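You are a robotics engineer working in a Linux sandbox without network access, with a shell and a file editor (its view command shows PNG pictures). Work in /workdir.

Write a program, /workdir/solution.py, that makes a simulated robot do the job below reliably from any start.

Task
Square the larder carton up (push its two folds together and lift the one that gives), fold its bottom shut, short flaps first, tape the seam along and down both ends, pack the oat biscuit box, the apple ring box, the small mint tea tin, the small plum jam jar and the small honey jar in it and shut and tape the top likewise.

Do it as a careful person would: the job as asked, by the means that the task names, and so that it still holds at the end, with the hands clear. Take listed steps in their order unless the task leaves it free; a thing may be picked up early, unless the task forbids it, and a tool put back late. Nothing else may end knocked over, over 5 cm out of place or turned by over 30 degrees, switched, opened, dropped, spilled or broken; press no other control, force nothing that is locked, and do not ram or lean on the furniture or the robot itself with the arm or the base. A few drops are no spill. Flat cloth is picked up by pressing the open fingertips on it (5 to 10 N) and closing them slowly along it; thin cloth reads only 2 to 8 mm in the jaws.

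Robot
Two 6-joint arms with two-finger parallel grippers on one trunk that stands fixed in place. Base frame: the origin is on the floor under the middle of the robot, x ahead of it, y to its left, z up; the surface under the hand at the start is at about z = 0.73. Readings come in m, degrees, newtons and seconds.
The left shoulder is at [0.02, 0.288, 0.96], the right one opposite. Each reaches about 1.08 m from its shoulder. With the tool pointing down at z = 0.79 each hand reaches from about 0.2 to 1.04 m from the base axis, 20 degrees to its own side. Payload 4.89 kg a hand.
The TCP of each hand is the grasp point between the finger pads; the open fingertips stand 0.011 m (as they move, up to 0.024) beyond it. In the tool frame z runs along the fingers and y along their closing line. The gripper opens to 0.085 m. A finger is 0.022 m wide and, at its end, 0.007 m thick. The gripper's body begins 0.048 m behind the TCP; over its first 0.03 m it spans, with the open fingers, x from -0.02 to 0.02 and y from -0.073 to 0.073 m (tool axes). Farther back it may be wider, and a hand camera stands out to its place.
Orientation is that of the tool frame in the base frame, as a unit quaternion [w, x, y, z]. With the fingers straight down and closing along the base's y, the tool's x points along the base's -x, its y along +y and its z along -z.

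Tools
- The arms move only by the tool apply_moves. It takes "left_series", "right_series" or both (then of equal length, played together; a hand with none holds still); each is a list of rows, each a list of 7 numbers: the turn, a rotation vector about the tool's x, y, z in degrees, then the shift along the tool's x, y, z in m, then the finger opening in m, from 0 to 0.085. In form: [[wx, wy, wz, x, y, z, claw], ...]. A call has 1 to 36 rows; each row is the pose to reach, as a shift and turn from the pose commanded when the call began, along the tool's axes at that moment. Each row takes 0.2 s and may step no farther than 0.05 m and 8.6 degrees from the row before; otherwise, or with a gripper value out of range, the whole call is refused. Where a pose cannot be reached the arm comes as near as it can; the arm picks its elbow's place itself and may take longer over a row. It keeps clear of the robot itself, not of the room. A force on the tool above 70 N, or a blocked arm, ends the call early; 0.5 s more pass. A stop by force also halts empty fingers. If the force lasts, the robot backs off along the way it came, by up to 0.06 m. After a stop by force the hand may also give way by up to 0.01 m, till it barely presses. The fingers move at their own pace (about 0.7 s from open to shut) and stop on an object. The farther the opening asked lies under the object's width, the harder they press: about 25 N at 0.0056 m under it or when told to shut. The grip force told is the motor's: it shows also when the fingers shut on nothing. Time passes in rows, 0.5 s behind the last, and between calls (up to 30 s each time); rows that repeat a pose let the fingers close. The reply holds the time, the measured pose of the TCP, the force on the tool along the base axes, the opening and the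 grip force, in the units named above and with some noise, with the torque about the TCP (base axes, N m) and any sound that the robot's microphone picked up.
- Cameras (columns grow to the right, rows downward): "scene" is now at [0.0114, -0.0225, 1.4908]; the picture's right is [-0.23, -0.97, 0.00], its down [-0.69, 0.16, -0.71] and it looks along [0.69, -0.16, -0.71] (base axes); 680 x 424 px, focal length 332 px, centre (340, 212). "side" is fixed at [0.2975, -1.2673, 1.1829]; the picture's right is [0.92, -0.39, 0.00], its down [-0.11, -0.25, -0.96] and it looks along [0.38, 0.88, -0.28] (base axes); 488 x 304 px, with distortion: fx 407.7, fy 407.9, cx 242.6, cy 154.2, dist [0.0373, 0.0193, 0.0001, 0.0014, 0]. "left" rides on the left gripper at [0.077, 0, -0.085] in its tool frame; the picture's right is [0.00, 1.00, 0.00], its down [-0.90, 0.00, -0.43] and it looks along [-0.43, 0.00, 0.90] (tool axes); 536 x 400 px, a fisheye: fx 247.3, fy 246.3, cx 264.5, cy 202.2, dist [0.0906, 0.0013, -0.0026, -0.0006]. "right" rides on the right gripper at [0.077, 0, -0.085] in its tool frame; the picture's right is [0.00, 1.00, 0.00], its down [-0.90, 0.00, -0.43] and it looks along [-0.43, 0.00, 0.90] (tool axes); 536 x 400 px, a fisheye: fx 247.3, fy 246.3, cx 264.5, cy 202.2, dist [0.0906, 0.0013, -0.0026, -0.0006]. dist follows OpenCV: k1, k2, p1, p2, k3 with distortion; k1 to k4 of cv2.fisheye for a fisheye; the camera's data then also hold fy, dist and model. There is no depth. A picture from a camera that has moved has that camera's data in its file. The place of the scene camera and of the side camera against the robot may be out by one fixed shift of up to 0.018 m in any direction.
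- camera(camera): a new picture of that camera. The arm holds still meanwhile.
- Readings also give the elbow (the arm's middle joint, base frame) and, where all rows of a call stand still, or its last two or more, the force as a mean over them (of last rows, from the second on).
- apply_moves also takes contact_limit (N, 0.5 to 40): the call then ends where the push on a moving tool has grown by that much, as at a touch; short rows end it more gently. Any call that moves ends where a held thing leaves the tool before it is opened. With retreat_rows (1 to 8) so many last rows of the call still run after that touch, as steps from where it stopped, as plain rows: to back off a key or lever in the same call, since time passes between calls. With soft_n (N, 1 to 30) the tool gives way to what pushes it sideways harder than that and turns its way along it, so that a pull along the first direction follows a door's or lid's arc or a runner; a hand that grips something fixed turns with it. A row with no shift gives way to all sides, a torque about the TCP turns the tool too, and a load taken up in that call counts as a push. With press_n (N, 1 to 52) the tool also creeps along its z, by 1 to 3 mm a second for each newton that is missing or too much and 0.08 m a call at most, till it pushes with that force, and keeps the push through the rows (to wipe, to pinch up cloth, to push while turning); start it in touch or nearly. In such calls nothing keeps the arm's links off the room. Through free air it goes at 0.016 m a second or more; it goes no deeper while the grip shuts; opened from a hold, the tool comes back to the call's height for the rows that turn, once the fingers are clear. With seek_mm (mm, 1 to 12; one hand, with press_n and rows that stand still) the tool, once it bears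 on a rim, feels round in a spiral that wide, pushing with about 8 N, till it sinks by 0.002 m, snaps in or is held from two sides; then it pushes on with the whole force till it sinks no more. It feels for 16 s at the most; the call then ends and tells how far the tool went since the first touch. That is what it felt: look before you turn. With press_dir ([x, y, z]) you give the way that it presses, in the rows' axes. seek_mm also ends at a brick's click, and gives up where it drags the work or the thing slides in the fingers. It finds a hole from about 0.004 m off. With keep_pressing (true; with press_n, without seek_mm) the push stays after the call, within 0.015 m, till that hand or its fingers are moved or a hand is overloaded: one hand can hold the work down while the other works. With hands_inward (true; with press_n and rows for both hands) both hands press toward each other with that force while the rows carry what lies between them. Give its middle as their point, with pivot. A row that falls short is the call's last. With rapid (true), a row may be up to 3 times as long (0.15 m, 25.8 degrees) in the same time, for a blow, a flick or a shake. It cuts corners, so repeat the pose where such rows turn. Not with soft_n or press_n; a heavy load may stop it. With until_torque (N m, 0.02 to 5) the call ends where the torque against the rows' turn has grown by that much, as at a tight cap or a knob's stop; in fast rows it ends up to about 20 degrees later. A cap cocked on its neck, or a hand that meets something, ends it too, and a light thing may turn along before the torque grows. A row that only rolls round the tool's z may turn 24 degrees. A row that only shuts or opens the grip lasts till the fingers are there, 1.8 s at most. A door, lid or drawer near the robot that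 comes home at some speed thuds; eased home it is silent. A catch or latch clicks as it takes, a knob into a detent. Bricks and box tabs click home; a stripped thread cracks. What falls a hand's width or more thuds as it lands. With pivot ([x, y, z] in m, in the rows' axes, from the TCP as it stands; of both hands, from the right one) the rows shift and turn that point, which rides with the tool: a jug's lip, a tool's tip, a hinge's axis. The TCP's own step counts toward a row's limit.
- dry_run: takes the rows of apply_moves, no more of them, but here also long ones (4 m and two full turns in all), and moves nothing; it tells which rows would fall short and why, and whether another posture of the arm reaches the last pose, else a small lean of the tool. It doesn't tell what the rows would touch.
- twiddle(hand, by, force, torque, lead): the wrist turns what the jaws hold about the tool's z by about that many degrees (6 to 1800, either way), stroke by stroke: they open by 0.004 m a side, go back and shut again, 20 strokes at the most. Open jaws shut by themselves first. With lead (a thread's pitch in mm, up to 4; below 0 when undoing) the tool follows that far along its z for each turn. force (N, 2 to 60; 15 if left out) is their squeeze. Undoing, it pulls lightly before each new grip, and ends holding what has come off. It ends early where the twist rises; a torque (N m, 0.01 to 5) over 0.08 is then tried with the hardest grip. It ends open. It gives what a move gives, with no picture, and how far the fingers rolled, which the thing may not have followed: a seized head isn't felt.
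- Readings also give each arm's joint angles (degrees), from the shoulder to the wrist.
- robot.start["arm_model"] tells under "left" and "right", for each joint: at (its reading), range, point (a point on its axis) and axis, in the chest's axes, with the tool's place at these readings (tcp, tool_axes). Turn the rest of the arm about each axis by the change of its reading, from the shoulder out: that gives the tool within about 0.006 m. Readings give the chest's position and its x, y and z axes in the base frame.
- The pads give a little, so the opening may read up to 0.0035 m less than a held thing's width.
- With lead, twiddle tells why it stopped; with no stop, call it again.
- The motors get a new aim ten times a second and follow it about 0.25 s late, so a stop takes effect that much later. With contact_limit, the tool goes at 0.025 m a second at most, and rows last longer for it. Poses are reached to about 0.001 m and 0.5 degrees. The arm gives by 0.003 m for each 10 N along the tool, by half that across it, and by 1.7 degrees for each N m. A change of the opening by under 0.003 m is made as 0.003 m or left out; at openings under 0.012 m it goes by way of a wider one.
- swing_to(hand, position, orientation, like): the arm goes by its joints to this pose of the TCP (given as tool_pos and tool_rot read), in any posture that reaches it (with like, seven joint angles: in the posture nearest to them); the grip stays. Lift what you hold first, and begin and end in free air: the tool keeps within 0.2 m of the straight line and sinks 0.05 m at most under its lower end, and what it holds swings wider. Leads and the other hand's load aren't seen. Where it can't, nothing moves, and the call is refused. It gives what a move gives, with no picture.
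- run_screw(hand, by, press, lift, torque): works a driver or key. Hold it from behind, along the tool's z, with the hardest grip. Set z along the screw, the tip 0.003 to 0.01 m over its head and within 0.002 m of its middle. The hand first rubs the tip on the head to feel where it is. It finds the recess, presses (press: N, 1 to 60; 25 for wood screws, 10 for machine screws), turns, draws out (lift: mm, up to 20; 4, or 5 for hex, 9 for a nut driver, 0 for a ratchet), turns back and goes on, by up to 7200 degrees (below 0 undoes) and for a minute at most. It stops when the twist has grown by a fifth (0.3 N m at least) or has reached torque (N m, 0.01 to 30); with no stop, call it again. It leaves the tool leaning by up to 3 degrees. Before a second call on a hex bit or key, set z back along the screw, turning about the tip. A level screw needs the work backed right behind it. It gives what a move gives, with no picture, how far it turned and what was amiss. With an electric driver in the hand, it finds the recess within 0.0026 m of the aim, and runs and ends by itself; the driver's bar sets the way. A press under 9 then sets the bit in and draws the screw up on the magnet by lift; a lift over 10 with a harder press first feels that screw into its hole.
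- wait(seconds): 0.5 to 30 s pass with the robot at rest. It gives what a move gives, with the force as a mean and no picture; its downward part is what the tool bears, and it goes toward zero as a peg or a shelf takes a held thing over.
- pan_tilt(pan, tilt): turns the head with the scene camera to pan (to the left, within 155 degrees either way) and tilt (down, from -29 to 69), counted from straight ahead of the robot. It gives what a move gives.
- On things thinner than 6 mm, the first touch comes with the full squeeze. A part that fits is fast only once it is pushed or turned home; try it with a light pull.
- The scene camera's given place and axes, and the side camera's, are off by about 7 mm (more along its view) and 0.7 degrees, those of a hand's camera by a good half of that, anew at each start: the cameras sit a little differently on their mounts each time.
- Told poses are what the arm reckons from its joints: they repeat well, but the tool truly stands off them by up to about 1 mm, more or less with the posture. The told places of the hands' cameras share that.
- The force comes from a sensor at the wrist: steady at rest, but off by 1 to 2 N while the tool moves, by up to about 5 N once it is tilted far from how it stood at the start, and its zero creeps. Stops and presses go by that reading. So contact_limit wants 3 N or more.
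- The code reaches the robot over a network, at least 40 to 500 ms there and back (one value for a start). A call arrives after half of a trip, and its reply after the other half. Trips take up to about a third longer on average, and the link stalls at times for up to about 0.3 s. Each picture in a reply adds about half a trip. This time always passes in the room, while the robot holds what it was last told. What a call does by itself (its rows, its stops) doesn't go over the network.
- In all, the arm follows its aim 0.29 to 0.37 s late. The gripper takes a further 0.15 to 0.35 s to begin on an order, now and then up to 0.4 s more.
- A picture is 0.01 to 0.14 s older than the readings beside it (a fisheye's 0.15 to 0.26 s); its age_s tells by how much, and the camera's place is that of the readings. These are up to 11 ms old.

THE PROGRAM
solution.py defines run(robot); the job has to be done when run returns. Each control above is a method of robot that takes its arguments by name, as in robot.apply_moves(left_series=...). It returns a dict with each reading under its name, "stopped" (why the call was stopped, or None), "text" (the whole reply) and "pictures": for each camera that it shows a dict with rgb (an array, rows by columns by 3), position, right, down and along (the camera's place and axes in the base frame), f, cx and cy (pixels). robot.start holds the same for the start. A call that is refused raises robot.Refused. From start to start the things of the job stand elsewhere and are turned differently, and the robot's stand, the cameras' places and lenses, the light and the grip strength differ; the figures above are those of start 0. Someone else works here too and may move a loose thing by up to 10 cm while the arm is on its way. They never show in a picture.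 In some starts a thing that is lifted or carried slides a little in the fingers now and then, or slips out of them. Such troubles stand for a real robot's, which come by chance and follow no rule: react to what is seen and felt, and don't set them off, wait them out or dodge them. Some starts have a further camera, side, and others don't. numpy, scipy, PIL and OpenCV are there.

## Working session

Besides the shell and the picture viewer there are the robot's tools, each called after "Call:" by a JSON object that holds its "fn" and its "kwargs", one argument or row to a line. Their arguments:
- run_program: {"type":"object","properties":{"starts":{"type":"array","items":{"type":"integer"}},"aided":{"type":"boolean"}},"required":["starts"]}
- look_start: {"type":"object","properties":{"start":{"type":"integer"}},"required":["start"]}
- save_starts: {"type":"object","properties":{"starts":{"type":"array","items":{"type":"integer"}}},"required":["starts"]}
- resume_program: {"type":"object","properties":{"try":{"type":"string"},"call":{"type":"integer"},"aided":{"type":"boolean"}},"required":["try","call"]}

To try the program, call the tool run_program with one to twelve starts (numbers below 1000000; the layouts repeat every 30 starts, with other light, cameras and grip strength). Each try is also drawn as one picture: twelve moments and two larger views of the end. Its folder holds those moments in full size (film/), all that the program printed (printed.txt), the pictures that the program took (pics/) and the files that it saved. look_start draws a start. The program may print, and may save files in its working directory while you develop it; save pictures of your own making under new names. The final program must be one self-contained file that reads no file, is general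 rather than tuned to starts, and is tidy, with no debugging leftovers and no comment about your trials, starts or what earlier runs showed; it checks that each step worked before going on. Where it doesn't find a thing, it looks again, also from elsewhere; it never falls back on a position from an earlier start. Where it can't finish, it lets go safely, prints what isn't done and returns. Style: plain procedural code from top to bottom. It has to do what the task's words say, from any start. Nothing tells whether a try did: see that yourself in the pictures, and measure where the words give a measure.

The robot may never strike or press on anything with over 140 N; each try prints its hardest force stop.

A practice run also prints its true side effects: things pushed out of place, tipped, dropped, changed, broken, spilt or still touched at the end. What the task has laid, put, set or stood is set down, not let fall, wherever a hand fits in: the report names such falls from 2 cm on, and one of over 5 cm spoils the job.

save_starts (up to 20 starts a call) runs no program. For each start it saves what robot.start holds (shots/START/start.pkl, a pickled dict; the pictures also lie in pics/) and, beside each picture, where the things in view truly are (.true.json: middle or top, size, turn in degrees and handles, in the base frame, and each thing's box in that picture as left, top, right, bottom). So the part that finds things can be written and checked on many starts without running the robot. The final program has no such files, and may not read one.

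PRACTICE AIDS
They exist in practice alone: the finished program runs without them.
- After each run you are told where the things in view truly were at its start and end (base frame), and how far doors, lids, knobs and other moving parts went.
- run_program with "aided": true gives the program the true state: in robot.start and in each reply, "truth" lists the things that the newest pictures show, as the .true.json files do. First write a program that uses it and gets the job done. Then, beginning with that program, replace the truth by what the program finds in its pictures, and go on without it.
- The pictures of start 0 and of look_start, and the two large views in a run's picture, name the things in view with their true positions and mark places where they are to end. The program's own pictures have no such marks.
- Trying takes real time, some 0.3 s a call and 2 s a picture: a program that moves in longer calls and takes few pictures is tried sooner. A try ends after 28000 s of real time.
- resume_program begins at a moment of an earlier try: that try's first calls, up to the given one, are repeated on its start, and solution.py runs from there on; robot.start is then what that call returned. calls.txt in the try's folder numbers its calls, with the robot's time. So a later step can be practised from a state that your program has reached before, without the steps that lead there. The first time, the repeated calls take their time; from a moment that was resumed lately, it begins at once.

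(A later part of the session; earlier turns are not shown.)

View /tmp/v.png

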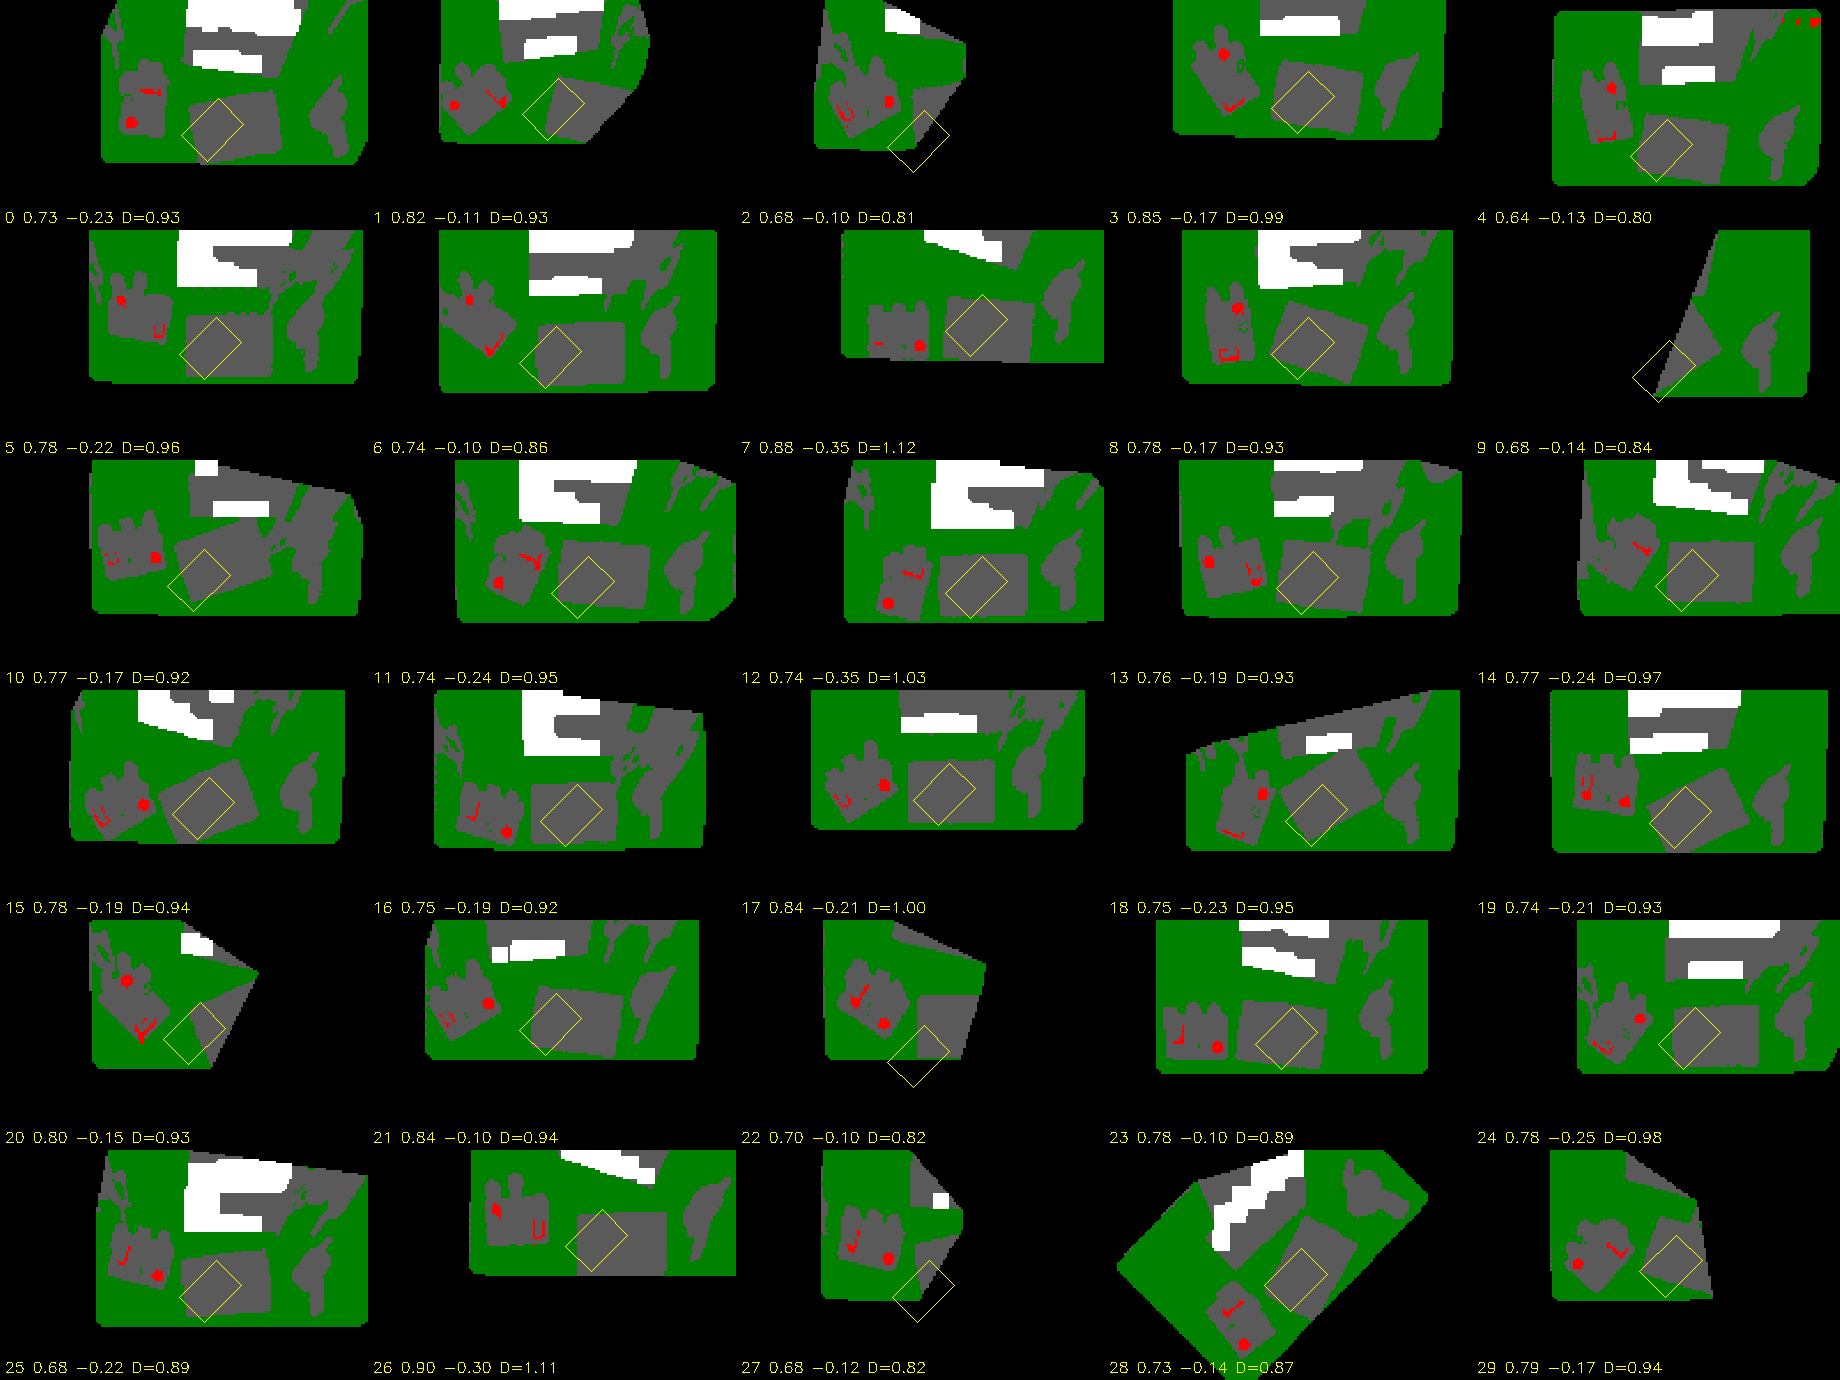

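```bash
cd /workdir && ls && wc -l src/*.py && cat build.sh
```

```text
__pycache__
build.sh
cam.py
coarse.pkl
data.py
exp_edge.py
exp_long.py
exp_looks.py
exp_square.py
exp_stand.py
exp_tape1.py
lib.py
main.py
pics
runs
sheet.py
shots
show.py
solution.py
src
start0
tru.py
vis.py
work.pkl
  239 src/a_base.py
  190 src/b_sight.py
   91 src/c_find.py
  226 src/d_carton.py
  180 src/e_tape.py
  147 src/f_pack.py
   40 src/g_run.py
 1113 total
#!/bin/sh
cat /workdir/src/*.py > /workdir/main.py
```

```bash
cd /workdir && cat src/a_base.py src/b_sight.py
```

```text
"""Square a flat carton up, shut and tape its bottom, pack five groceries, shut and tape its top.

Lengths are in metres and angles in degrees. A pose on the table is (x, y, yaw). The carton's
own x runs along its seam, away from the left arm. A hand's aim is (position, axes, opening).
"""
import cv2
import numpy as np
from scipy.optimize import minimize
from scipy.spatial.transform import Rotation

A = np.array
X, Y, UP = np.eye(3)
TABLE = 0.73
CLEAR = 1.07
OPEN = 0.085
BASE = {'left': A([0.06, 0.42, 0.96]), 'right': A([0.06, -0.42, 0.96])}
JOINT_RANGE = A([[-165, 165], [-90, 107], [18, 159], [-61, 268], [15, 165], [-172, 172]])
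CAMERA_IN_TOOL = A([0.077, 0, -0.085])

# The carton: inner half sizes, flaps, and the creases' distances from the middle of the walls.
HALF_X, HALF_Y, FLAP, CARD = 0.11, 0.075, 0.075, 0.0034
SHORT_CREASE, LONG_CREASE = 0.0465, 0.0505
MIDDLE = {'bottom': 0.8557, 'top': 0.784}
FLOOR = TABLE + 2 * CARD
WORK_YAW = -45

# The tape gun as it lies: x from handle to nose, z up from its middle.
GUN_MIDDLE = 0.029
GUN_GRIP = A([-0.053, -0.017, -0.002])
GUN_NOSE = A([0.153, -0.051, -0.029])
ROLLER = A([0.142, -0.051, -0.001])
ROLLER_RADIUS = 0.012
GUN_SLANT = 42

# The goods: length, width, height, whether round, and their places in the carton (x, side).
GOODS = {
    'oat biscuit box': (0.095, 0.05, 0.042, False, -0.049, -1),
    'apple ring box': (0.085, 0.045, 0.05, False, 0.054, -1),
    'mint tea tin': (0.051, 0.051, 0.068, False, 0.0, 1),
    'plum jam jar': (0.052, 0.052, 0.062, True, -0.064, 1),
    'honey jar': (0.052, 0.052, 0.062, True, 0.064, 1),
}

STATE = {}


class Failed(Exception):
    """A step did not work."""


# ---------------------------------------------------------------- geometry

def unit(v):
    return A(v, float) / np.linalg.norm(v)


def level(v):
    return unit([v[0], v[1], 0])


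def cos(angle):
    return np.cos(np.radians(angle))


def sin(angle):
    return np.sin(np.radians(angle))


def rot(axis, angle):
    return Rotation.from_rotvec(unit(axis) * angle, degrees=True).as_matrix()


def turn_between(first, second):
    return Rotation.from_matrix(first.T @ second).as_rotvec(degrees=True)


def frame(fingers, camera):
    """Tool axes with the fingers along one direction and the camera toward another."""
    z = unit(fingers)
    x = unit(camera - z * np.dot(camera, z))
    return np.column_stack([x, np.cross(z, x), z])


def placed(points, pose, height=TABLE):
    return A(points, float) @ rot(UP, pose[2]).T + [pose[0], pose[1], height]


def axes_of(pose):
    return rot(UP, pose[2]).T[:2]


def tip_at(point, axes, opening=0.0, across=(0, 0)):
    """The aim that brings the fingertips, or a point across their end, to this point."""
    beyond = np.sqrt(0.05715 ** 2 - (opening / 2 - 0.0062) ** 2) - 0.0333
    return point - axes @ [*across, beyond], axes, opening


def shifted(aim, shift):
    return aim[0] + shift, aim[1], aim[2]


def joints_for(hand, position, axes):
    """The six joint angles for a tool pose, or None where the arm cannot take it."""
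    side = np.sign(BASE[hand][1])
    z = axes[:, 2]
    wrist = position - 0.242 * z - BASE[hand]
    heading = np.degrees(np.arctan2(wrist[1], wrist[0]) + side * np.arcsin(min(1, 0.134 / np.hypot(*wrist[:2]))))
    out, across = rot(UP, heading).T[:2]
    link = np.cross(across, unit(np.dot(z, across) * across - z))
    x, y = np.dot(wrist - 0.1 * link, out), wrist[2] - 0.1 * link[2]
    bend = (x * x + y * y - 0.425 ** 2 - 0.392 ** 2) / (2 * 0.425 * 0.392)
    if abs(bend) > 1:
        return None
    elbow = np.arccos(bend)
    lift = np.arctan2(x, y) - np.arctan2(0.392 * np.sin(elbow), 0.425 + 0.392 * bend)
    pitch = (lift + elbow - np.arctan2(-link[2], np.dot(link, out)) + 1.33) % (2 * np.pi) - 1.33
    roll = np.arctan2(side * np.dot(np.cross(link, axes[:, 0]), z), -np.dot(link, axes[:, 0]))
    return np.append(-side * heading, np.degrees([lift, elbow, pitch, np.arccos(-side * np.dot(z, across)), roll]))


def pose_for(hand, joints):
    side = np.sign(BASE[hand][1])
    out, across = rot(UP, -side * joints[0]).T[:2]
    lift, forearm = joints[1], joints[1] + joints[2]
    link = cos(forearm - joints[3]) * out - sin(forearm - joints[3]) * UP
    z = -side * cos(joints[4]) * across - sin(joints[4]) * np.cross(link, across)
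    arm = (0.425 * sin(lift) + 0.392 * sin(forearm)) * out + (0.425 * cos(lift) + 0.392 * cos(forearm)) * UP
    return BASE[hand] + arm - side * 0.134 * across + 0.1 * link + 0.242 * z, frame(z, rot(-side * z, joints[5]) @ -link)


def reaches(hand, *aims):
    """Whether the arm can go through these aims without a jump of its wrist."""
    before = None
    for aim in aims:
        joints = joints_for(hand, *aim[:2])
        if joints is None or np.any(joints < JOINT_RANGE[:, 0]) or np.any(joints > JOINT_RANGE[:, 1]):
            return False
        if before is not None and abs(joints[5] - before[5]) > 180:
            return False
        before = joints
    return True


def first_in_reach(hand, choices, aims_for):
    for choice in choices:
        if reaches(hand, *aims_for(choice)):
            return choice
    raise Failed(f'the {hand} hand cannot reach')


# ---------------------------------------------------------------- motion

def read_aim(hand):
    reply = STATE['reply']
    w, x, y, z = reply[hand + '_tool_rot']
    return A(reply[hand + '_tool_pos'], float), Rotation.from_quat([x, y, z, w]).as_matrix(), STATE[hand][2]


def force(hand):
    return A(STATE['reply'][hand + '_contact_force'], float)


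def rows_along(way, step, turn):
    rows = [{hand: STATE[hand] for hand in way[0]}]
    for goal in way:
        start = rows[-1]
        turns = {hand: turn_between(start[hand][1], goal[hand][1]) for hand in goal}
        count = max(max(np.linalg.norm(goal[hand][0] - start[hand][0]) / step, np.linalg.norm(turns[hand]) / turn, 1) for hand in goal)
        for share in np.linspace(0, 1, int(np.ceil(count - 1e-6)) + 1)[1:]:
            rows.append({hand: (start[hand][0] + share * (goal[hand][0] - start[hand][0]),
                                start[hand][1] @ Rotation.from_rotvec(share * turns[hand], degrees=True).as_matrix(),
                                goal[hand][2]) for hand in goal})
    return rows[1:]


def play(way, step=0.04, turn=8.0, hold=0, touch=None):
    """Take one or both hands through a list of {hand: aim}. Tells whether a touch ended it."""
    rows = rows_along(way, step, turn)
    rows += rows[-1:] * hold
    while rows:
        part, rows = rows[:36], rows[36:]
        call = {'contact_limit': touch} if touch else {}
        for hand in part[0]:
            position, axes, _ = STATE[hand]
            call[hand + '_series'] = [[*turn_between(axes, row[hand][1]).tolist(), *(axes.T @ (row[hand][0] - position)).tolist(),
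                                       float(row[hand][2])] for row in part]
        STATE['reply'] = STATE['robot'].apply_moves(**call)
        STATE.update(part[-1])
        stop = STATE['reply']['stopped']
        if stop:
            STATE.update({hand: read_aim(hand) for hand in part[0]})
            if 'as much as was asked' in stop:
                return True
            if 'left the tool' not in stop or any(hand in stop for hand in STATE['laden']):
                raise Failed(stop)
            done = np.argmin([sum(np.linalg.norm(row[hand][0] - STATE[hand][0]) for hand in row) for row in part])
            rows = rows_along(part[done:] + rows, step, turn)
    return False


def move(hand, *aims, **options):
    return play([{hand: aim} for aim in aims], **options)


def nudge(hand, shift, **options):
    return move(hand, shifted(STATE[hand], shift), **options)


def set_jaws(hand, opening):
    move(hand, (*STATE[hand][:2], opening), hold=3)
    return STATE['reply'][hand + '_width']


def raised(hand, aim, height):
    """The aim brought up to a height, and toward the shoulder as far as the reach needs."""
    lift = UP * max(0, height - aim[0][2])
    home = level(BASE[hand] - aim[0])
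    return first_in_reach(hand, (shifted(aim, lift + pull * home) for pull in np.arange(0, 0.3, 0.01)), lambda a: [a])


def travel(hand, aim, height=CLEAR, hold=0):
    """Up, across by the joints, and down to the aim."""
    start, end = raised(hand, STATE[hand], height), raised(hand, aim, height)
    first, last = joints_for(hand, *start[:2]), joints_for(hand, *end[:2])
    way = [start]
    for share in np.linspace(0, 1, 120)[1:-1]:
        position, axes = pose_for(hand, first + share * (last - first))
        if np.linalg.norm(position - way[-1][0]) > 0.034 or np.linalg.norm(turn_between(way[-1][1], axes)) > 6.4:
            way.append((position, axes, aim[2]))
    move(hand, *way, end, aim, step=0.045, turn=8.4, hold=hold)


def park(*hands):
    for hand in hands:
        aim = BASE[hand] * [6, 1.2, 1.15], frame(-UP, -X), OPEN
        if np.linalg.norm(STATE[hand][0] - aim[0]) > 0.01:
            travel(hand, aim)


# ---------------------------------------------------------------- sight

def within(values, low, high, soft):
    return np.clip(np.minimum(values - low, high - values) / soft + 0.5, 0, 1).astype(np.float32)


def develop(picture):
    """A picture's camera data and colour layers. Colours count relative to the green table."""
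    rgb = np.log(cv2.GaussianBlur(picture['rgb'].astype(np.float32), (0, 0), 0.7) + 4)
    red, blue, light = rgb[..., 0] - rgb[..., 1], rgb[..., 2] - rgb[..., 1], rgb[..., 1]
    green = (red < 0.02) & (red > -0.3) & (blue < -0.12) & (blue > -0.45) & (light > 3.6)
    usual = [np.median(layer[green]) for layer in (red, blue, light)] if green.sum() > 1500 else (-0.12, -0.26, 5.0)
    red, blue, light = red - usual[0], blue - usual[1], light - usual[2]
    lit = within(light, -1.7, 9, 0.4)
    return {
        'eye': A(picture['position'], float),
        'axes': np.column_stack([picture['right'], picture['down'], picture['along']]),
        'focal': (picture['f'], picture.get('fy', picture['f'])),
        'centre': (picture['cx'], picture['cy']),
        'fisheye': picture['dist'] if picture.get('model') == 'fisheye' else None,
        'table': within(red, -0.2, 0.13, 0.06) * within(blue, -0.2, 0.13, 0.06) * lit,
        'card': within(red, 0.16, 0.65, 0.2) * within(blue, -0.7, 0.07, 0.14) * lit,
        'blue': within(blue - red, 0.6, 9, 0.4) * lit,
        'orange': within(blue, -9, -0.36, 0.2) * within(red, 0.25, 0.9, 0.1) * lit,
        'red': within(red + blue, 0.6, 9, 0.2) * within(light + red, 0.1, 9, 0.2),
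        'white': within(blue, 0.08, 0.5, 0.06) * within(light, 0.15, 9, 0.1),
        'bright': (3 * light + 1.5 * red).astype(np.float32),
    }


def remounted(view, error):
    """The view with its camera shifted and turned on its mount."""
    return dict(view, eye=view['eye'] + view['axes'] @ error[:3],
                axes=view['axes'] @ Rotation.from_rotvec(error[3:], degrees=True).as_matrix())


def snap(camera):
    view = remounted(develop(STATE['robot'].camera(camera=camera)['pictures'][camera]), STATE['mount'][camera])
    return dict(view, eye=view['eye'] + STATE['scene shift']) if camera == 'scene' else view


def look(hand, target, height, swivel=35):
    """Bring a hand's camera over a point, as nearly as the arm reaches, and take a picture."""
    out = level(target - BASE[hand])

    def aim(pull):
        eye = target + UP * height - out * pull
        axes = frame(target - eye, rot(UP, -swivel * np.sign(BASE[hand][1])) @ out) @ rot(Y, 10)
        return eye - axes @ CAMERA_IN_TOOL, axes, OPEN
    travel(hand, first_in_reach(hand, map(aim, np.arange(0, 0.5, 0.02)), lambda a: [a]), hold=2)
    return snap(hand)


def pixels(view, points):
    seen = (points - view['eye']).astype(np.float32) @ view['axes'].astype(np.float32)
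    if view['fisheye'] is None:
        scale = 1 / np.maximum(seen[..., 2], 1e-3)
    else:
        off = np.hypot(seen[..., 0], seen[..., 1]) + 1e-9
        angle = np.arctan2(off, seen[..., 2])
        scale = angle * np.polyval([*view['fisheye'][::-1], 1], angle * angle) / off
    return [(view['centre'][i] + view['focal'][i] * scale * seen[..., i]).astype(np.float32) for i in (0, 1)]


def sample(view, layer, points):
    """A layer's values where these points appear; nan outside the picture."""
    columns, rows = pixels(view, points.reshape(-1, points.shape[-2], 3))
    return cv2.remap(view[layer], columns, rows, cv2.INTER_LINEAR, borderValue=np.nan).reshape(points.shape[:-1])


def outline(view, corners, gap, count):
    """Points so many pixels inside and outside the outline that a convex body shows."""
    rays = corners - view['eye']
    ahead = unit(rays.mean(0))
    plan = rays @ frame(ahead, view['axes'][:, 0])[:, :2] / (rays @ ahead)[:, None]
    order = cv2.convexHull(plan.astype(np.float32), returnPoints=False).ravel()
    order = np.append(order, order[0])
    run = np.append(0, np.cumsum(np.linalg.norm(np.diff(plan[order], axis=0), axis=1)))
    at = (np.arange(count) + 0.5) / count * run[-1]
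    edge = np.searchsorted(run, at) - 1
    first, second = rays[order[edge]], rays[order[edge + 1]]
    points = first + (second - first) * ((at - run[edge]) / (run[edge + 1] - run[edge]))[:, None]
    outward = np.cross(second, first)
    outward *= (gap / view['focal'][0] * np.linalg.norm(points, axis=1) / np.linalg.norm(outward, axis=1))[:, None]
    return view['eye'] + points - outward, view['eye'] + points + outward


def contrast(view, layer, corners, gap, count=160, shifts=0):
    inside, outside = (sample(view, layer, rim + shifts) for rim in outline(view, corners, gap, count))
    return np.nan_to_num(np.clip(inside - outside, -0.3, 1)).mean(-1)


def agreement(view, body, pose, gap=3):
    """How well a body, a list of (layer, corners), matches the picture at this pose: up to 1."""
    return np.mean([contrast(view, layer, placed(corners, pose), gap) for layer, corners in body])


def polish(score, start, steps):
    size = len(steps)
    options = {'initial_simplex': np.vstack([np.zeros(size), np.eye(size)]), 'xatol': 0.04, 'adaptive': True}
    best = minimize(lambda v: -score(start + v * A(steps)), np.zeros(size), method='Nelder-Mead', options=options)
    return start + best.x * A(steps)


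def search(view, body, guess, span, turn, step):
    """The best pose of a body within span and turn of a guess, and its agreement."""
    pose = A(guess, float)
    size = max(np.hypot(corners[:, 0], corners[:, 1]).max() for _, corners in body)
    pixel = np.linalg.norm(placed(body[0][1], pose).mean(0) - view['eye']) / view['focal'][0]
    for _ in range(2):
        line = np.arange(-span, span + step / 2, step)
        shifts = box(line, line, [0])
        yaws = pose[2] + np.linspace(-turn, turn, 2 * int(np.radians(turn) * size / step / 1.5 + 0.5) + 1)
        scores = A([sum(contrast(view, layer, placed(corners, [*pose[:2], yaw]), max(1.5, step / pixel), 40, shifts[:, None])
                        for layer, corners in body) for yaw in yaws])
        i, j = np.unravel_index(scores.argmax(), scores.shape)
        pose = np.append(pose[:2] + shifts[j, :2], yaws[i])
        span, turn, step = 2 * step, min(turn, np.degrees(3 * step / size)), step / 2
    pose = polish(lambda p: agreement(view, body, p, 1.5), pose, [0.002, 0.002, np.degrees(0.002 / size)])
    return pose, agreement(view, body, pose)


# ---------------------------------------------------------------- the things' shapes

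def box(xs, ys, zs):
    return np.stack(np.meshgrid(xs, ys, zs, indexing='ij'), -1).reshape(-1, 3).astype(float)


def slab(half_x, half_y, *heights):
    return box([-half_x, half_x], [-half_y, half_y], heights)


def disc(x, y, radius, *heights):
    return A([[x + radius * cos(angle), y + radius * sin(angle), z] for angle in range(0, 360, 15) for z in heights])


def lying_carton(angle, shut=False):
    """The carton on a long wall, its short walls raised by this angle; origin under that wall."""
    near, far = LONG_CREASE + FLAP, LONG_CREASE + (CARD if shut else FLAP)
    half = HALF_X + CARD * sin(angle)
    lower = box([-half, half], [-near, far], [0, CARD])
    return [('card', np.vstack([lower, lower + [2 * HALF_Y * cos(angle), 0, 2 * HALF_Y * sin(angle) + CARD]]))]


def standing_carton(end, short=0, long=0):
    """The carton with that end up, its short and long flaps folded by these angles."""
    middle = MIDDLE[end] - TABLE
    return [('card', np.vstack([
        slab(HALF_X + CARD, HALF_Y + CARD, 0, middle + SHORT_CREASE),
        slab(HALF_X, HALF_Y + CARD, middle + LONG_CREASE),
        slab(HALF_X + CARD * cos(short) - FLAP * sin(short), HALF_Y, middle + SHORT_CREASE + FLAP * cos(short)),
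        slab(HALF_X, HALF_Y + CARD * cos(long) - FLAP * sin(long), middle + LONG_CREASE + FLAP * cos(long) + CARD * sin(long))]))]


FLAT_CARTON = [('card', np.vstack([box([-0.11], [-0.1255, 0.1255], [0, CARD]), box([-0.111], [-0.1215, 0.1215], [0.007]),
                                   box([0.04, 0.259], [-0.1255, 0.1255], [0.0125]), box([0.259], [-0.1215, 0.1215], [0.005])]))]
GUN = [('blue', disc(0.036, 0.008, 0.037, 0.055)), ('blue', box([-0.153, -0.032], [-0.028, -0.006], [0.009, 0.049])),
       ('orange', disc(0.036, 0.008, 0.054, 0.005, 0.053))]


def top_of(name, stand):
    """What shows of one of the goods from above, where it stands this high over the table."""
    length, width, height = GOODS[name][:3]
    top = stand + height
    if name == 'apple ring box':
        return [('red', slab(length / 2, width / 2, top)), ('bright', slab(length / 2 - 0.005, width / 2 - 0.0057, top))]
    if GOODS[name][3]:
        return [('red' if name == 'plum jam jar' else 'bright', disc(0, 0, 0.0235, top))]
    return [('bright', slab(length / 2, width / 2, top))]


def find_goods(view, names, near, span):
    """{name: (pose, height of what it stands on, agreement)}. Each is blotted out once found."""
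    view = dict(view, red=view['red'].copy(), bright=view['bright'].copy())
    found = {}
    for name in sorted(names, key=['apple ring box', 'plum jam jar', 'oat biscuit box', 'mint tea tin', 'honey jar'].index):
        length, width, _, is_round = GOODS[name][:4]
        turn = 0 if is_round else 45 if length == width else 90
        pose, _ = search(view, top_of(name, 0.01), [*near[:2], 0], span, turn, 0.004)
        ring = placed(disc(0, 0, length / 2 + 0.012, 0), pose)
        stand = 0 if np.nanmean(sample(view, 'table', ring)) > 0.55 else 0.01
        pose, score = search(view, top_of(name, stand), pose, 0.008, min(turn, 4), 0.002)
        if score > 0.55:
            found[name] = pose, stand, score
            rim = np.column_stack(pixels(view, outline(view, placed(top_of(name, stand)[0][1], pose), 2, 40)[1]))
            for layer in ('red', 'bright'):
                cv2.fillConvexPoly(view[layer], cv2.convexHull(rim.astype(np.int32)), float('nan'))
    return found
```

```bash
cd /workdir && cat src/c_find.py src/d_carton.py
```

```text
# ---------------------------------------------------------------- finding things

def scene_views():
    """Pictures from the head with the arms out of the way: as it stands, then turned aside."""
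    park('left', 'right')
    yield snap('scene')
    for pan in (-35, 10, -15):
        STATE['robot'].pan_tilt(pan=pan, tilt=45)
        yield snap('scene')


def find_on_table(name, body, yaw, turn):
    for view in scene_views():
        poses = [search(view, body, [0.8, y, yaw], 0.3, turn, 0.012) for y in (-0.6, -0.1)]
        pose, score = max(poses, key=lambda found: found[1])
        if score > 0.55:
            return pose
    raise Failed(f'the {name} is not to be seen')


def find_carton(body):
    """Look at the carton from above, expecting this shape near where it last was."""
    top = body[0][1][:, 2].max()
    for swivel in (35, -80, 150):
        middle = placed(body[0][1].mean(0) * [1, 1, 0], STATE['carton'], TABLE + top)
        view = look('right', middle, 0.34 - 0.45 * top, swivel)
        pose, score = search(view, body, STATE['carton'], 0.12, 24, 0.008)
        note('carton', pose, score, view=view, body=body)
        if score > 0.45:
            moved = np.linalg.norm(pose[:2] - STATE['carton'][:2])
            STATE['carton'] = pose
            if moved < 0.05:
                return pose, view
    raise Failed('the carton is not as expected')


def calibrate():
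    """Find how the right camera sits on its mount from three views of the flat carton."""
    for _ in range(3):
        guess = find_on_table('flat carton', FLAT_CARTON, -90, 90)
        STATE['mount']['right'] = np.zeros(6)
        views = [look('right', placed([0.074, 0, 0], guess), height, swivel) for swivel, height in ((175, 0.38), (-80, 0.36), (35, 0.31))]
        singly = [search(view, FLAT_CARTON, guess, 0.04, 6, 0.008) for view in views]
        fit = np.append(np.mean([pose for pose, _ in singly], 0), np.zeros(6))

        def together(v, gap):
            return [agreement(remounted(view, v[3:]), FLAT_CARTON, v[:3], gap) for view in views]
        for gap in (8, 4, 2):
            fit = polish(lambda v: sum(together(v, gap)), fit, gap * A([7e-4, 7e-4, 0.2] + [7e-4] * 3 + [0.13] * 3))
        note('calibration', fit[:3], fit[3:6] * 1000, fit[6:], together(fit, 3), [s for _, s in singly])
        if all(score > max(0.35, 0.85 * alone) for score, (_, alone) in zip(together(fit, 3), singly)) and np.abs(fit[3:6]).max() < 0.02:
            STATE['carton'], STATE['mount']['right'] = fit[:3], fit[3:]
            STATE['scene shift'] = STATE['scene shift'] + np.append(fit[:2] - guess[:2], 0)
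            return
    raise Failed('the views of the flat carton do not agree')


def table_map(view):
    """Points on the table's plane, and which of them are bare table, leaflet and red goods."""
    grid = box(np.arange(0.3, 1.3, 0.01), np.arange(-0.9, 0.7, 0.01), [TABLE]).reshape(100, 160, 3)
    bare, white = (sample(view, layer, grid) > 0.5 for layer in ('table', 'white'))
    _, labels, sizes, _ = cv2.connectedComponentsWithStats(cv2.erode(bare.astype(np.uint8), np.ones((2, 2))))
    top = np.zeros(bare.shape, np.uint8)
    cv2.fillConvexPoly(top, cv2.convexHull(cv2.findNonZero((labels == 1 + sizes[1:, 4].argmax()).astype(np.uint8))), 1)
    top = top > 0
    leaflet = cv2.morphologyEx((white & top).astype(np.uint8), cv2.MORPH_CLOSE, np.ones((5, 5)))
    leaflet = cv2.morphologyEx(leaflet, cv2.MORPH_OPEN, np.ones((7, 7))) > 0
    red = (sample(view, 'red', grid + UP * 0.06) > 0.5) & top
    return {'grid': grid, 'top': top, 'bare': bare & top, 'leaflet': leaflet, 'red': red}


def distance_to(mask, points):
    """How far these points are from the marked part of the table's map."""
    distances = cv2.distanceTransform((~mask).astype(np.uint8), cv2.DIST_L2, 5) * 0.01
    cells = np.clip(np.round((points[..., :2] - [0.3, -0.9]) / 0.01), 0, A(mask.shape) - 1).astype(int)
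    return distances[cells[..., 0], cells[..., 1]]


def choose_work_place(table, flat):
    """A place for the standing carton: on the table, clear of other things, near both arms."""
    local = (table['grid'] - [*flat[:2], 0]) @ rot(UP, flat[2])
    carton = (np.abs(local[..., 0] - 0.074) < 0.21) & (np.abs(local[..., 1]) < 0.15) & table['top']
    spots = table['grid'][table['bare'] | carton]
    foot = spots[:, None] + placed(box([-0.115, 0, 0.115], [-0.08, 0, 0.08], [0]), [0, 0, WORK_YAW], 0)
    tall = spots[:, None] + placed([[0.26, 0.03, 0], [0.115, 0.14, 0], [-0.115, 0.14, 0]], [0, 0, WORK_YAW], 0)
    short_of = [3 * (0.02 - distance_to(~table['top'], foot)), 3 * (0.02 - distance_to(table['leaflet'], tall)),
                0.07 - distance_to(table['top'] & ~table['bare'] & ~carton, foot)]
    cost = np.linalg.norm(spots[:, :2] - [0.7, -0.1], axis=1) + 4 * sum(np.maximum(0, lack).max(1) for lack in short_of)
    return np.append(spots[cost.argmin(), :2], WORK_YAW)


# ---------------------------------------------------------------- squaring, standing, turning over

def square_up(push):
    """Stop the left fold, push the right one with this force, lift it, and bend the walls past upright."""
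    pose, _ = find_carton(FLAT_CARTON)
    ex, ey = axes_of(pose)
    folds = {'left': placed([-0.111, -0.025, 0], pose), 'right': placed([0.259, -0.025, 0], pose)}
    inward = {'left': ex, 'right': -ex}
    leans = {}

    def finger(hand, point, tilt):
        side = np.dot(inward[hand], ex)
        axes = rot(ex, leans[hand]) @ rot(ey, -side * tilt) @ frame(-UP, -ey)
        return tip_at(point, axes, 0, (0.011 * min(1, leans[hand] / 5), -0.007 * side))

    def trial(hand, lean):
        leans[hand] = lean
        if hand == 'left':
            return [finger(hand, folds[hand] + 0.02 * ex + 0.02 * UP, 10)]
        return [finger(hand, folds[hand] + 0.015 * ex + 0.02 * UP, 20), finger(hand, folds[hand] - 0.03 * ex + 0.14 * UP, -3)]

    for hand, tilt, gap in (('right', 20, 0.004), ('left', 10, 0.0005)):
        first_in_reach(hand, range(0, 40, 3), lambda lean: trial(hand, lean))
        travel(hand, finger(hand, folds[hand] - 0.013 * inward[hand] + 0.1 * UP, tilt), 0.95)
        nudge(hand, -0.09 * UP)
        if not nudge(hand, -0.02 * UP, step=0.002, touch=4):
            raise Failed('the table is not felt beside the carton')
        nudge(hand, gap * UP)
    nudge('left', 0.013 * ex, step=0.004)
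    unloaded = force('right')
    if not nudge('right', -0.035 * ex, step=0.002, touch=6):
        raise Failed('the folds are not felt')
    stop = folds['left'] + STATE['left'][0] - finger('left', folds['left'], 10)[0]
    fold = folds['right'] + STATE['right'][0] - finger('right', folds['right'], 20)[0]

    def along(angle):
        return cos(angle) * ex + sin(angle) * UP

    def both(angle, squeeze):
        tilt = np.interp(angle, [35, 85], [10, 42])
        slide = np.interp(angle, [15, 72], [0, 0.07]) * ex
        share = np.interp(angle, [20, 60], [0.5, 0])
        hinge = fold - 2 * HALF_Y * along(2) + slide
        return {'left': finger('left', stop + slide + share * squeeze * ex + 0.014 * (sin(tilt) - sin(10)) * UP, tilt),
                'right': finger('right', hinge + (2 * HALF_Y - (1 - share) * squeeze) * along(angle), np.interp(angle, [20, 75], [20, -8]))}

    angle, squeeze = 2, 0.024
    play([both(angle, squeeze)], step=0.003, hold=2)
    for goal, wanted in ((2, push), (14, push), (26, 14), (48, 12), (70, 14), (92, 16), (104, 12), (118, 6)):
        felt = np.dot(force('right') - unloaded, along(angle))
        note('square', angle, squeeze, felt, force('left'))
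        if angle >= 26 and felt < 2:
            raise Failed('the fold did not come up')
        eased = squeeze + (wanted - felt) * np.interp(goal, [20, 70], [0.00085, 0.0005])
        way = [both(*pair) for pair in zip(np.linspace(angle, goal, 8)[1:], np.linspace(squeeze, eased, 8)[1:])]
        play(way if goal <= 92 else [{'right': row['right']} for row in way], step=0.006, hold=2)
        angle, squeeze = goal, eased
        if goal == 92:
            nudge('left', 0.05 * UP - 0.04 * ex)
            park('left')
    nudge('right', 0.045 * along(220), step=0.002, touch=8)
    move('right', *[both(angle, 0)['right'] for angle in np.linspace(132, 66, 12)], step=0.008)
    nudge('right', 0.03 * ex + 0.05 * UP)
    STATE['carton'] = np.append(pose[:2] + 0.055 * ex[:2], pose[2])


def find_lying(shut):
    """The lying carton's pose and the angle of its short walls."""
    pose, view = find_carton(lying_carton(88, shut))
    fit = np.append(pose, 88)
    if not shut:
        fit = polish(lambda v: agreement(view, lying_carton(v[3]), v[:3], 2), fit, [0.002, 0.002, 0.5, 3])
    note('lying', fit)
    return fit[:3], fit[3]


def stand_up(end):
    """Pinch the upper flap that points at the robot, let the carton hang from it, and set it down."""
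    pose, angle = find_lying(end == 'top')
    ey = axes_of(pose)[1]
    middle = A([HALF_Y * cos(angle), 0, HALF_Y + CARD])
    corners = lying_carton(angle, end == 'top')[0][1] - middle
    pinch = A([HALF_Y * cos(angle), 0.03 - LONG_CREASE - FLAP, HALF_Y + CARD / 2])
    start = placed(middle + pinch, pose)

    def hanging(share, yaw, over, gap):
        turn = rot(UP, yaw) @ rot(X, -90 * share)
        height = TABLE + gap - ((corners - pinch) @ turn.T)[:, 2].min()
        return A([*over[:2], height]), turn @ rot(X, -10 * (1 - share)) @ frame(Y, X), 0.0

    ready = start, hanging(0, pose[2], start, 0)[1], 0.05
    travel('right', shifted(ready, 0.02 * UP - 0.09 * ey))
    move('right', shifted(ready, -0.06 * ey), ready, step=0.015, hold=1)
    width = set_jaws('right', 0)
    note('pinch', width, force('right'))
    STATE['laden'] = ['right']
    way = [hanging(share, pose[2], start, 0.04) for share in np.linspace(0, 1, 16)]
    offset = rot(X, -90) @ pinch
    centre = start - rot(UP, pose[2]) @ offset
    final = WORK_YAW - 180
    way += [hanging(1, yaw, centre + rot(UP, yaw) @ offset, 0.04) for yaw in np.linspace(pose[2], final, 20)]
    goal = placed(offset, [*STATE['work'][:2], final])
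    move('right', *way, hanging(1, final, goal, 0.04), hanging(1, final, goal, 0.01), step=0.02, hold=1)
    note('hanging', force('right'))
    if not nudge('right', -0.02 * UP, step=0.002, touch=4):
        raise Failed('the carton was not felt to stand')
    STATE['laden'] = []
    set_jaws('right', 0.03)
    nudge('right', 0.07 * UP)
    STATE['carton'] = STATE['work']


def tip_over():
    """Clamp the end walls between both hands and lay the carton down, its open end toward the right arm."""
    pose, _ = find_carton(standing_carton('bottom', 90, 90))
    ex, ey = axes_of(pose)
    pivot = A([0, -0.02, MIDDLE['bottom'] - TABLE])
    corners = standing_carton('bottom', 90, 90)[0][1] - pivot

    def clamp(share, gap, lift, lean):
        height = lift - (corners @ rot(X, -90 * share).T)[:, 2].min()
        centre = placed([0, np.interp(share, [0, 1], [pivot[1], 0.036]), height], pose)
        turning = rot(ex, 55 - 90 * share) @ frame(cos(40) * ex - sin(40) * UP, UP)
        still = rot(ex, lean) @ frame(-sin(28) * ex - cos(28) * UP, ex)
        return {'left': tip_at(centre - (HALF_X + CARD + gap) * ex, turning, 0.05, (0.011, 0)),
                'right': tip_at(centre + (HALF_X + CARD + gap) * ex, still, 0, (-0.011, 0))}

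    lean = first_in_reach('right', range(0, 70, 5), lambda a: [clamp(share, 0.03, 0.02, a)['right'] for share in (0, 0.4, 1)])
    for hand in ('right', 'left'):
        travel(hand, clamp(0, 0.03, 0.02, lean)[hand])
    play([clamp(0, 0.01, 0, lean)], step=0.01, hold=2)
    unloaded = {hand: force(hand) for hand in BASE}
    gap = -0.004
    for _ in range(3):
        play([clamp(0, gap, 0, lean)], step=0.002, hold=2)
        squeeze = np.dot(force('right') - unloaded['right'] - force('left') + unloaded['left'], ex) / 2
        note('clamp', gap, squeeze)
        if squeeze > 6:
            break
        gap -= 0.002
    else:
        raise Failed('the end walls are not felt')
    play([clamp(share, gap, 0.012, lean) for share in np.linspace(0, 1, 24)], step=0.008, hold=1)
    note('turned', force('left'), force('right'))
    play([clamp(1, gap, 0, lean), clamp(1, 0.004, 0, lean)], step=0.002)
    play([clamp(1, 0.03, 0.02, lean)], step=0.01)
    park('left')
    STATE['carton'] = np.append(pose[:2] + 0.036 * ey[:2], pose[2])


# ---------------------------------------------------------------- folding the flaps

def expect_push(hand, unloaded, low, high, what):
    push = (force(hand) - unloaded)[2]
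    note(what, push, force(hand))
    if not low < push < high:
        raise Failed(f'{what}: the push is {push:.0f} N')
    return push


def flap_edge(angle, resistance):
    """Where a fingertip rides on a flap's edge, inward and up from the crease, pressing enough not to slip."""
    reach = np.interp(angle, [50, 90], [FLAP, FLAP - 0.006])
    push = min(3 * resistance, resistance / max(sin(angle), 0.01))
    return reach * sin(angle) - CARD / 2 * cos(angle), FLAP * cos(angle) + CARD * sin(angle) - 0.00036 * push


def fold_short_flaps(pose, end):
    """Press each one in by its edge and well past flat, so that it stays more than half shut."""
    ex, ey = axes_of(pose)
    for side in (1, -1):
        def on_edge(angle, lean, up=0.0):
            inward, height = flap_edge(angle, 3.8)
            point = placed([side * (HALF_X - inward), 0, SHORT_CREASE + height + up], pose, MIDDLE[end])
            return tip_at(point, rot(ey, -lean) @ frame(-UP, -ex))

        lean = first_in_reach('right', range(0, 30, 3), lambda a: [on_edge(0, a, 0.02)])
        travel('right', on_edge(0, lean, 0.02), MIDDLE[end] + 0.2, hold=1)
        unloaded = force('right')
        move('right', on_edge(0, lean, 0.008), on_edge(0, lean), step=0.003, hold=2)
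        expect_push('right', unloaded, 3, 30, 'edge of a short flap')
        move('right', *[on_edge(angle, lean * min(1, (90 - angle) / 45)) for angle in np.linspace(0, 90, 25)],
             on_edge(90, 0, -0.024), step=0.005, hold=15)
        expect_push('right', unloaded, 1.5, 25, 'short flap')
        move('right', on_edge(90, 0, 0.03), on_edge(90, 0, 0.1), step=0.015)


def fold_long_flaps(pose, end):
    """The right hand keeps both short flaps down until the left has a long flap over them."""
    ex, ey = axes_of(pose)
    keeper = tip_at(placed([0, -0.03, LONG_CREASE - 0.008], pose, MIDDLE[end]), frame(-UP, -ey), OPEN)
    travel('right', shifted(keeper, 0.1 * UP), MIDDLE[end] + 0.2, hold=2)
    unloaded = force('right')
    move('right', keeper, step=0.012, hold=2)
    expect_push('right', unloaded, 3, 25, 'short flaps held')
    for side in (1, -1):
        def on_edge(angle, lean, up=0.0):
            inward, height = flap_edge(angle, 5.3)
            point = placed([-0.085, side * (HALF_Y - inward), LONG_CREASE + height + up], pose, MIDDLE[end])
            axes = frame(sin(lean) * ex - cos(lean) * UP, -ey)
            return tip_at(point, axes, 0, (0, -0.007 * np.sign(axes[2, 1])))

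        lean = first_in_reach('left', range(35, 60, 4), lambda a: [on_edge(0, a, 0.02), on_edge(90, a)])
        if side == 1:
            travel('left', shifted(on_edge(0, lean, 0.03), -0.04 * ex))
        move('left', on_edge(0, lean, 0.02), step=0.02, hold=1)
        unloaded = force('left')
        move('left', on_edge(0, lean, 0.008), on_edge(0, lean), step=0.003, hold=2)
        expect_push('left', unloaded, 3, 30, 'edge of a long flap')
        move('left', *[on_edge(angle, lean) for angle in np.linspace(0, 52, 18)], step=0.004, hold=2)
        expect_push('left', unloaded, 2, 25, 'long flap half shut')
        if side == 1:
            move('right', shifted(keeper, 0.11 * UP - 0.005 * ey), shifted(keeper, 0.14 * UP + 0.05 * ex - 0.1 * ey), step=0.02)
        move('left', *[on_edge(angle, lean) for angle in np.linspace(52, 91, 12)], step=0.005, hold=8)
        expect_push('left', unloaded, 2, 30, 'long flap shut')
        move('left', *[on_edge(angle, lean) for angle in np.linspace(90, 45, 6)], on_edge(45, lean, 0.05), step=0.012)
    park('left')


def fold_flaps(end):
    pose, _ = find_carton(standing_carton(end))
    fold_short_flaps(pose, end)
    pose, _ = find_carton(standing_carton(end, 66))
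    fold_long_flaps(pose, end)
```

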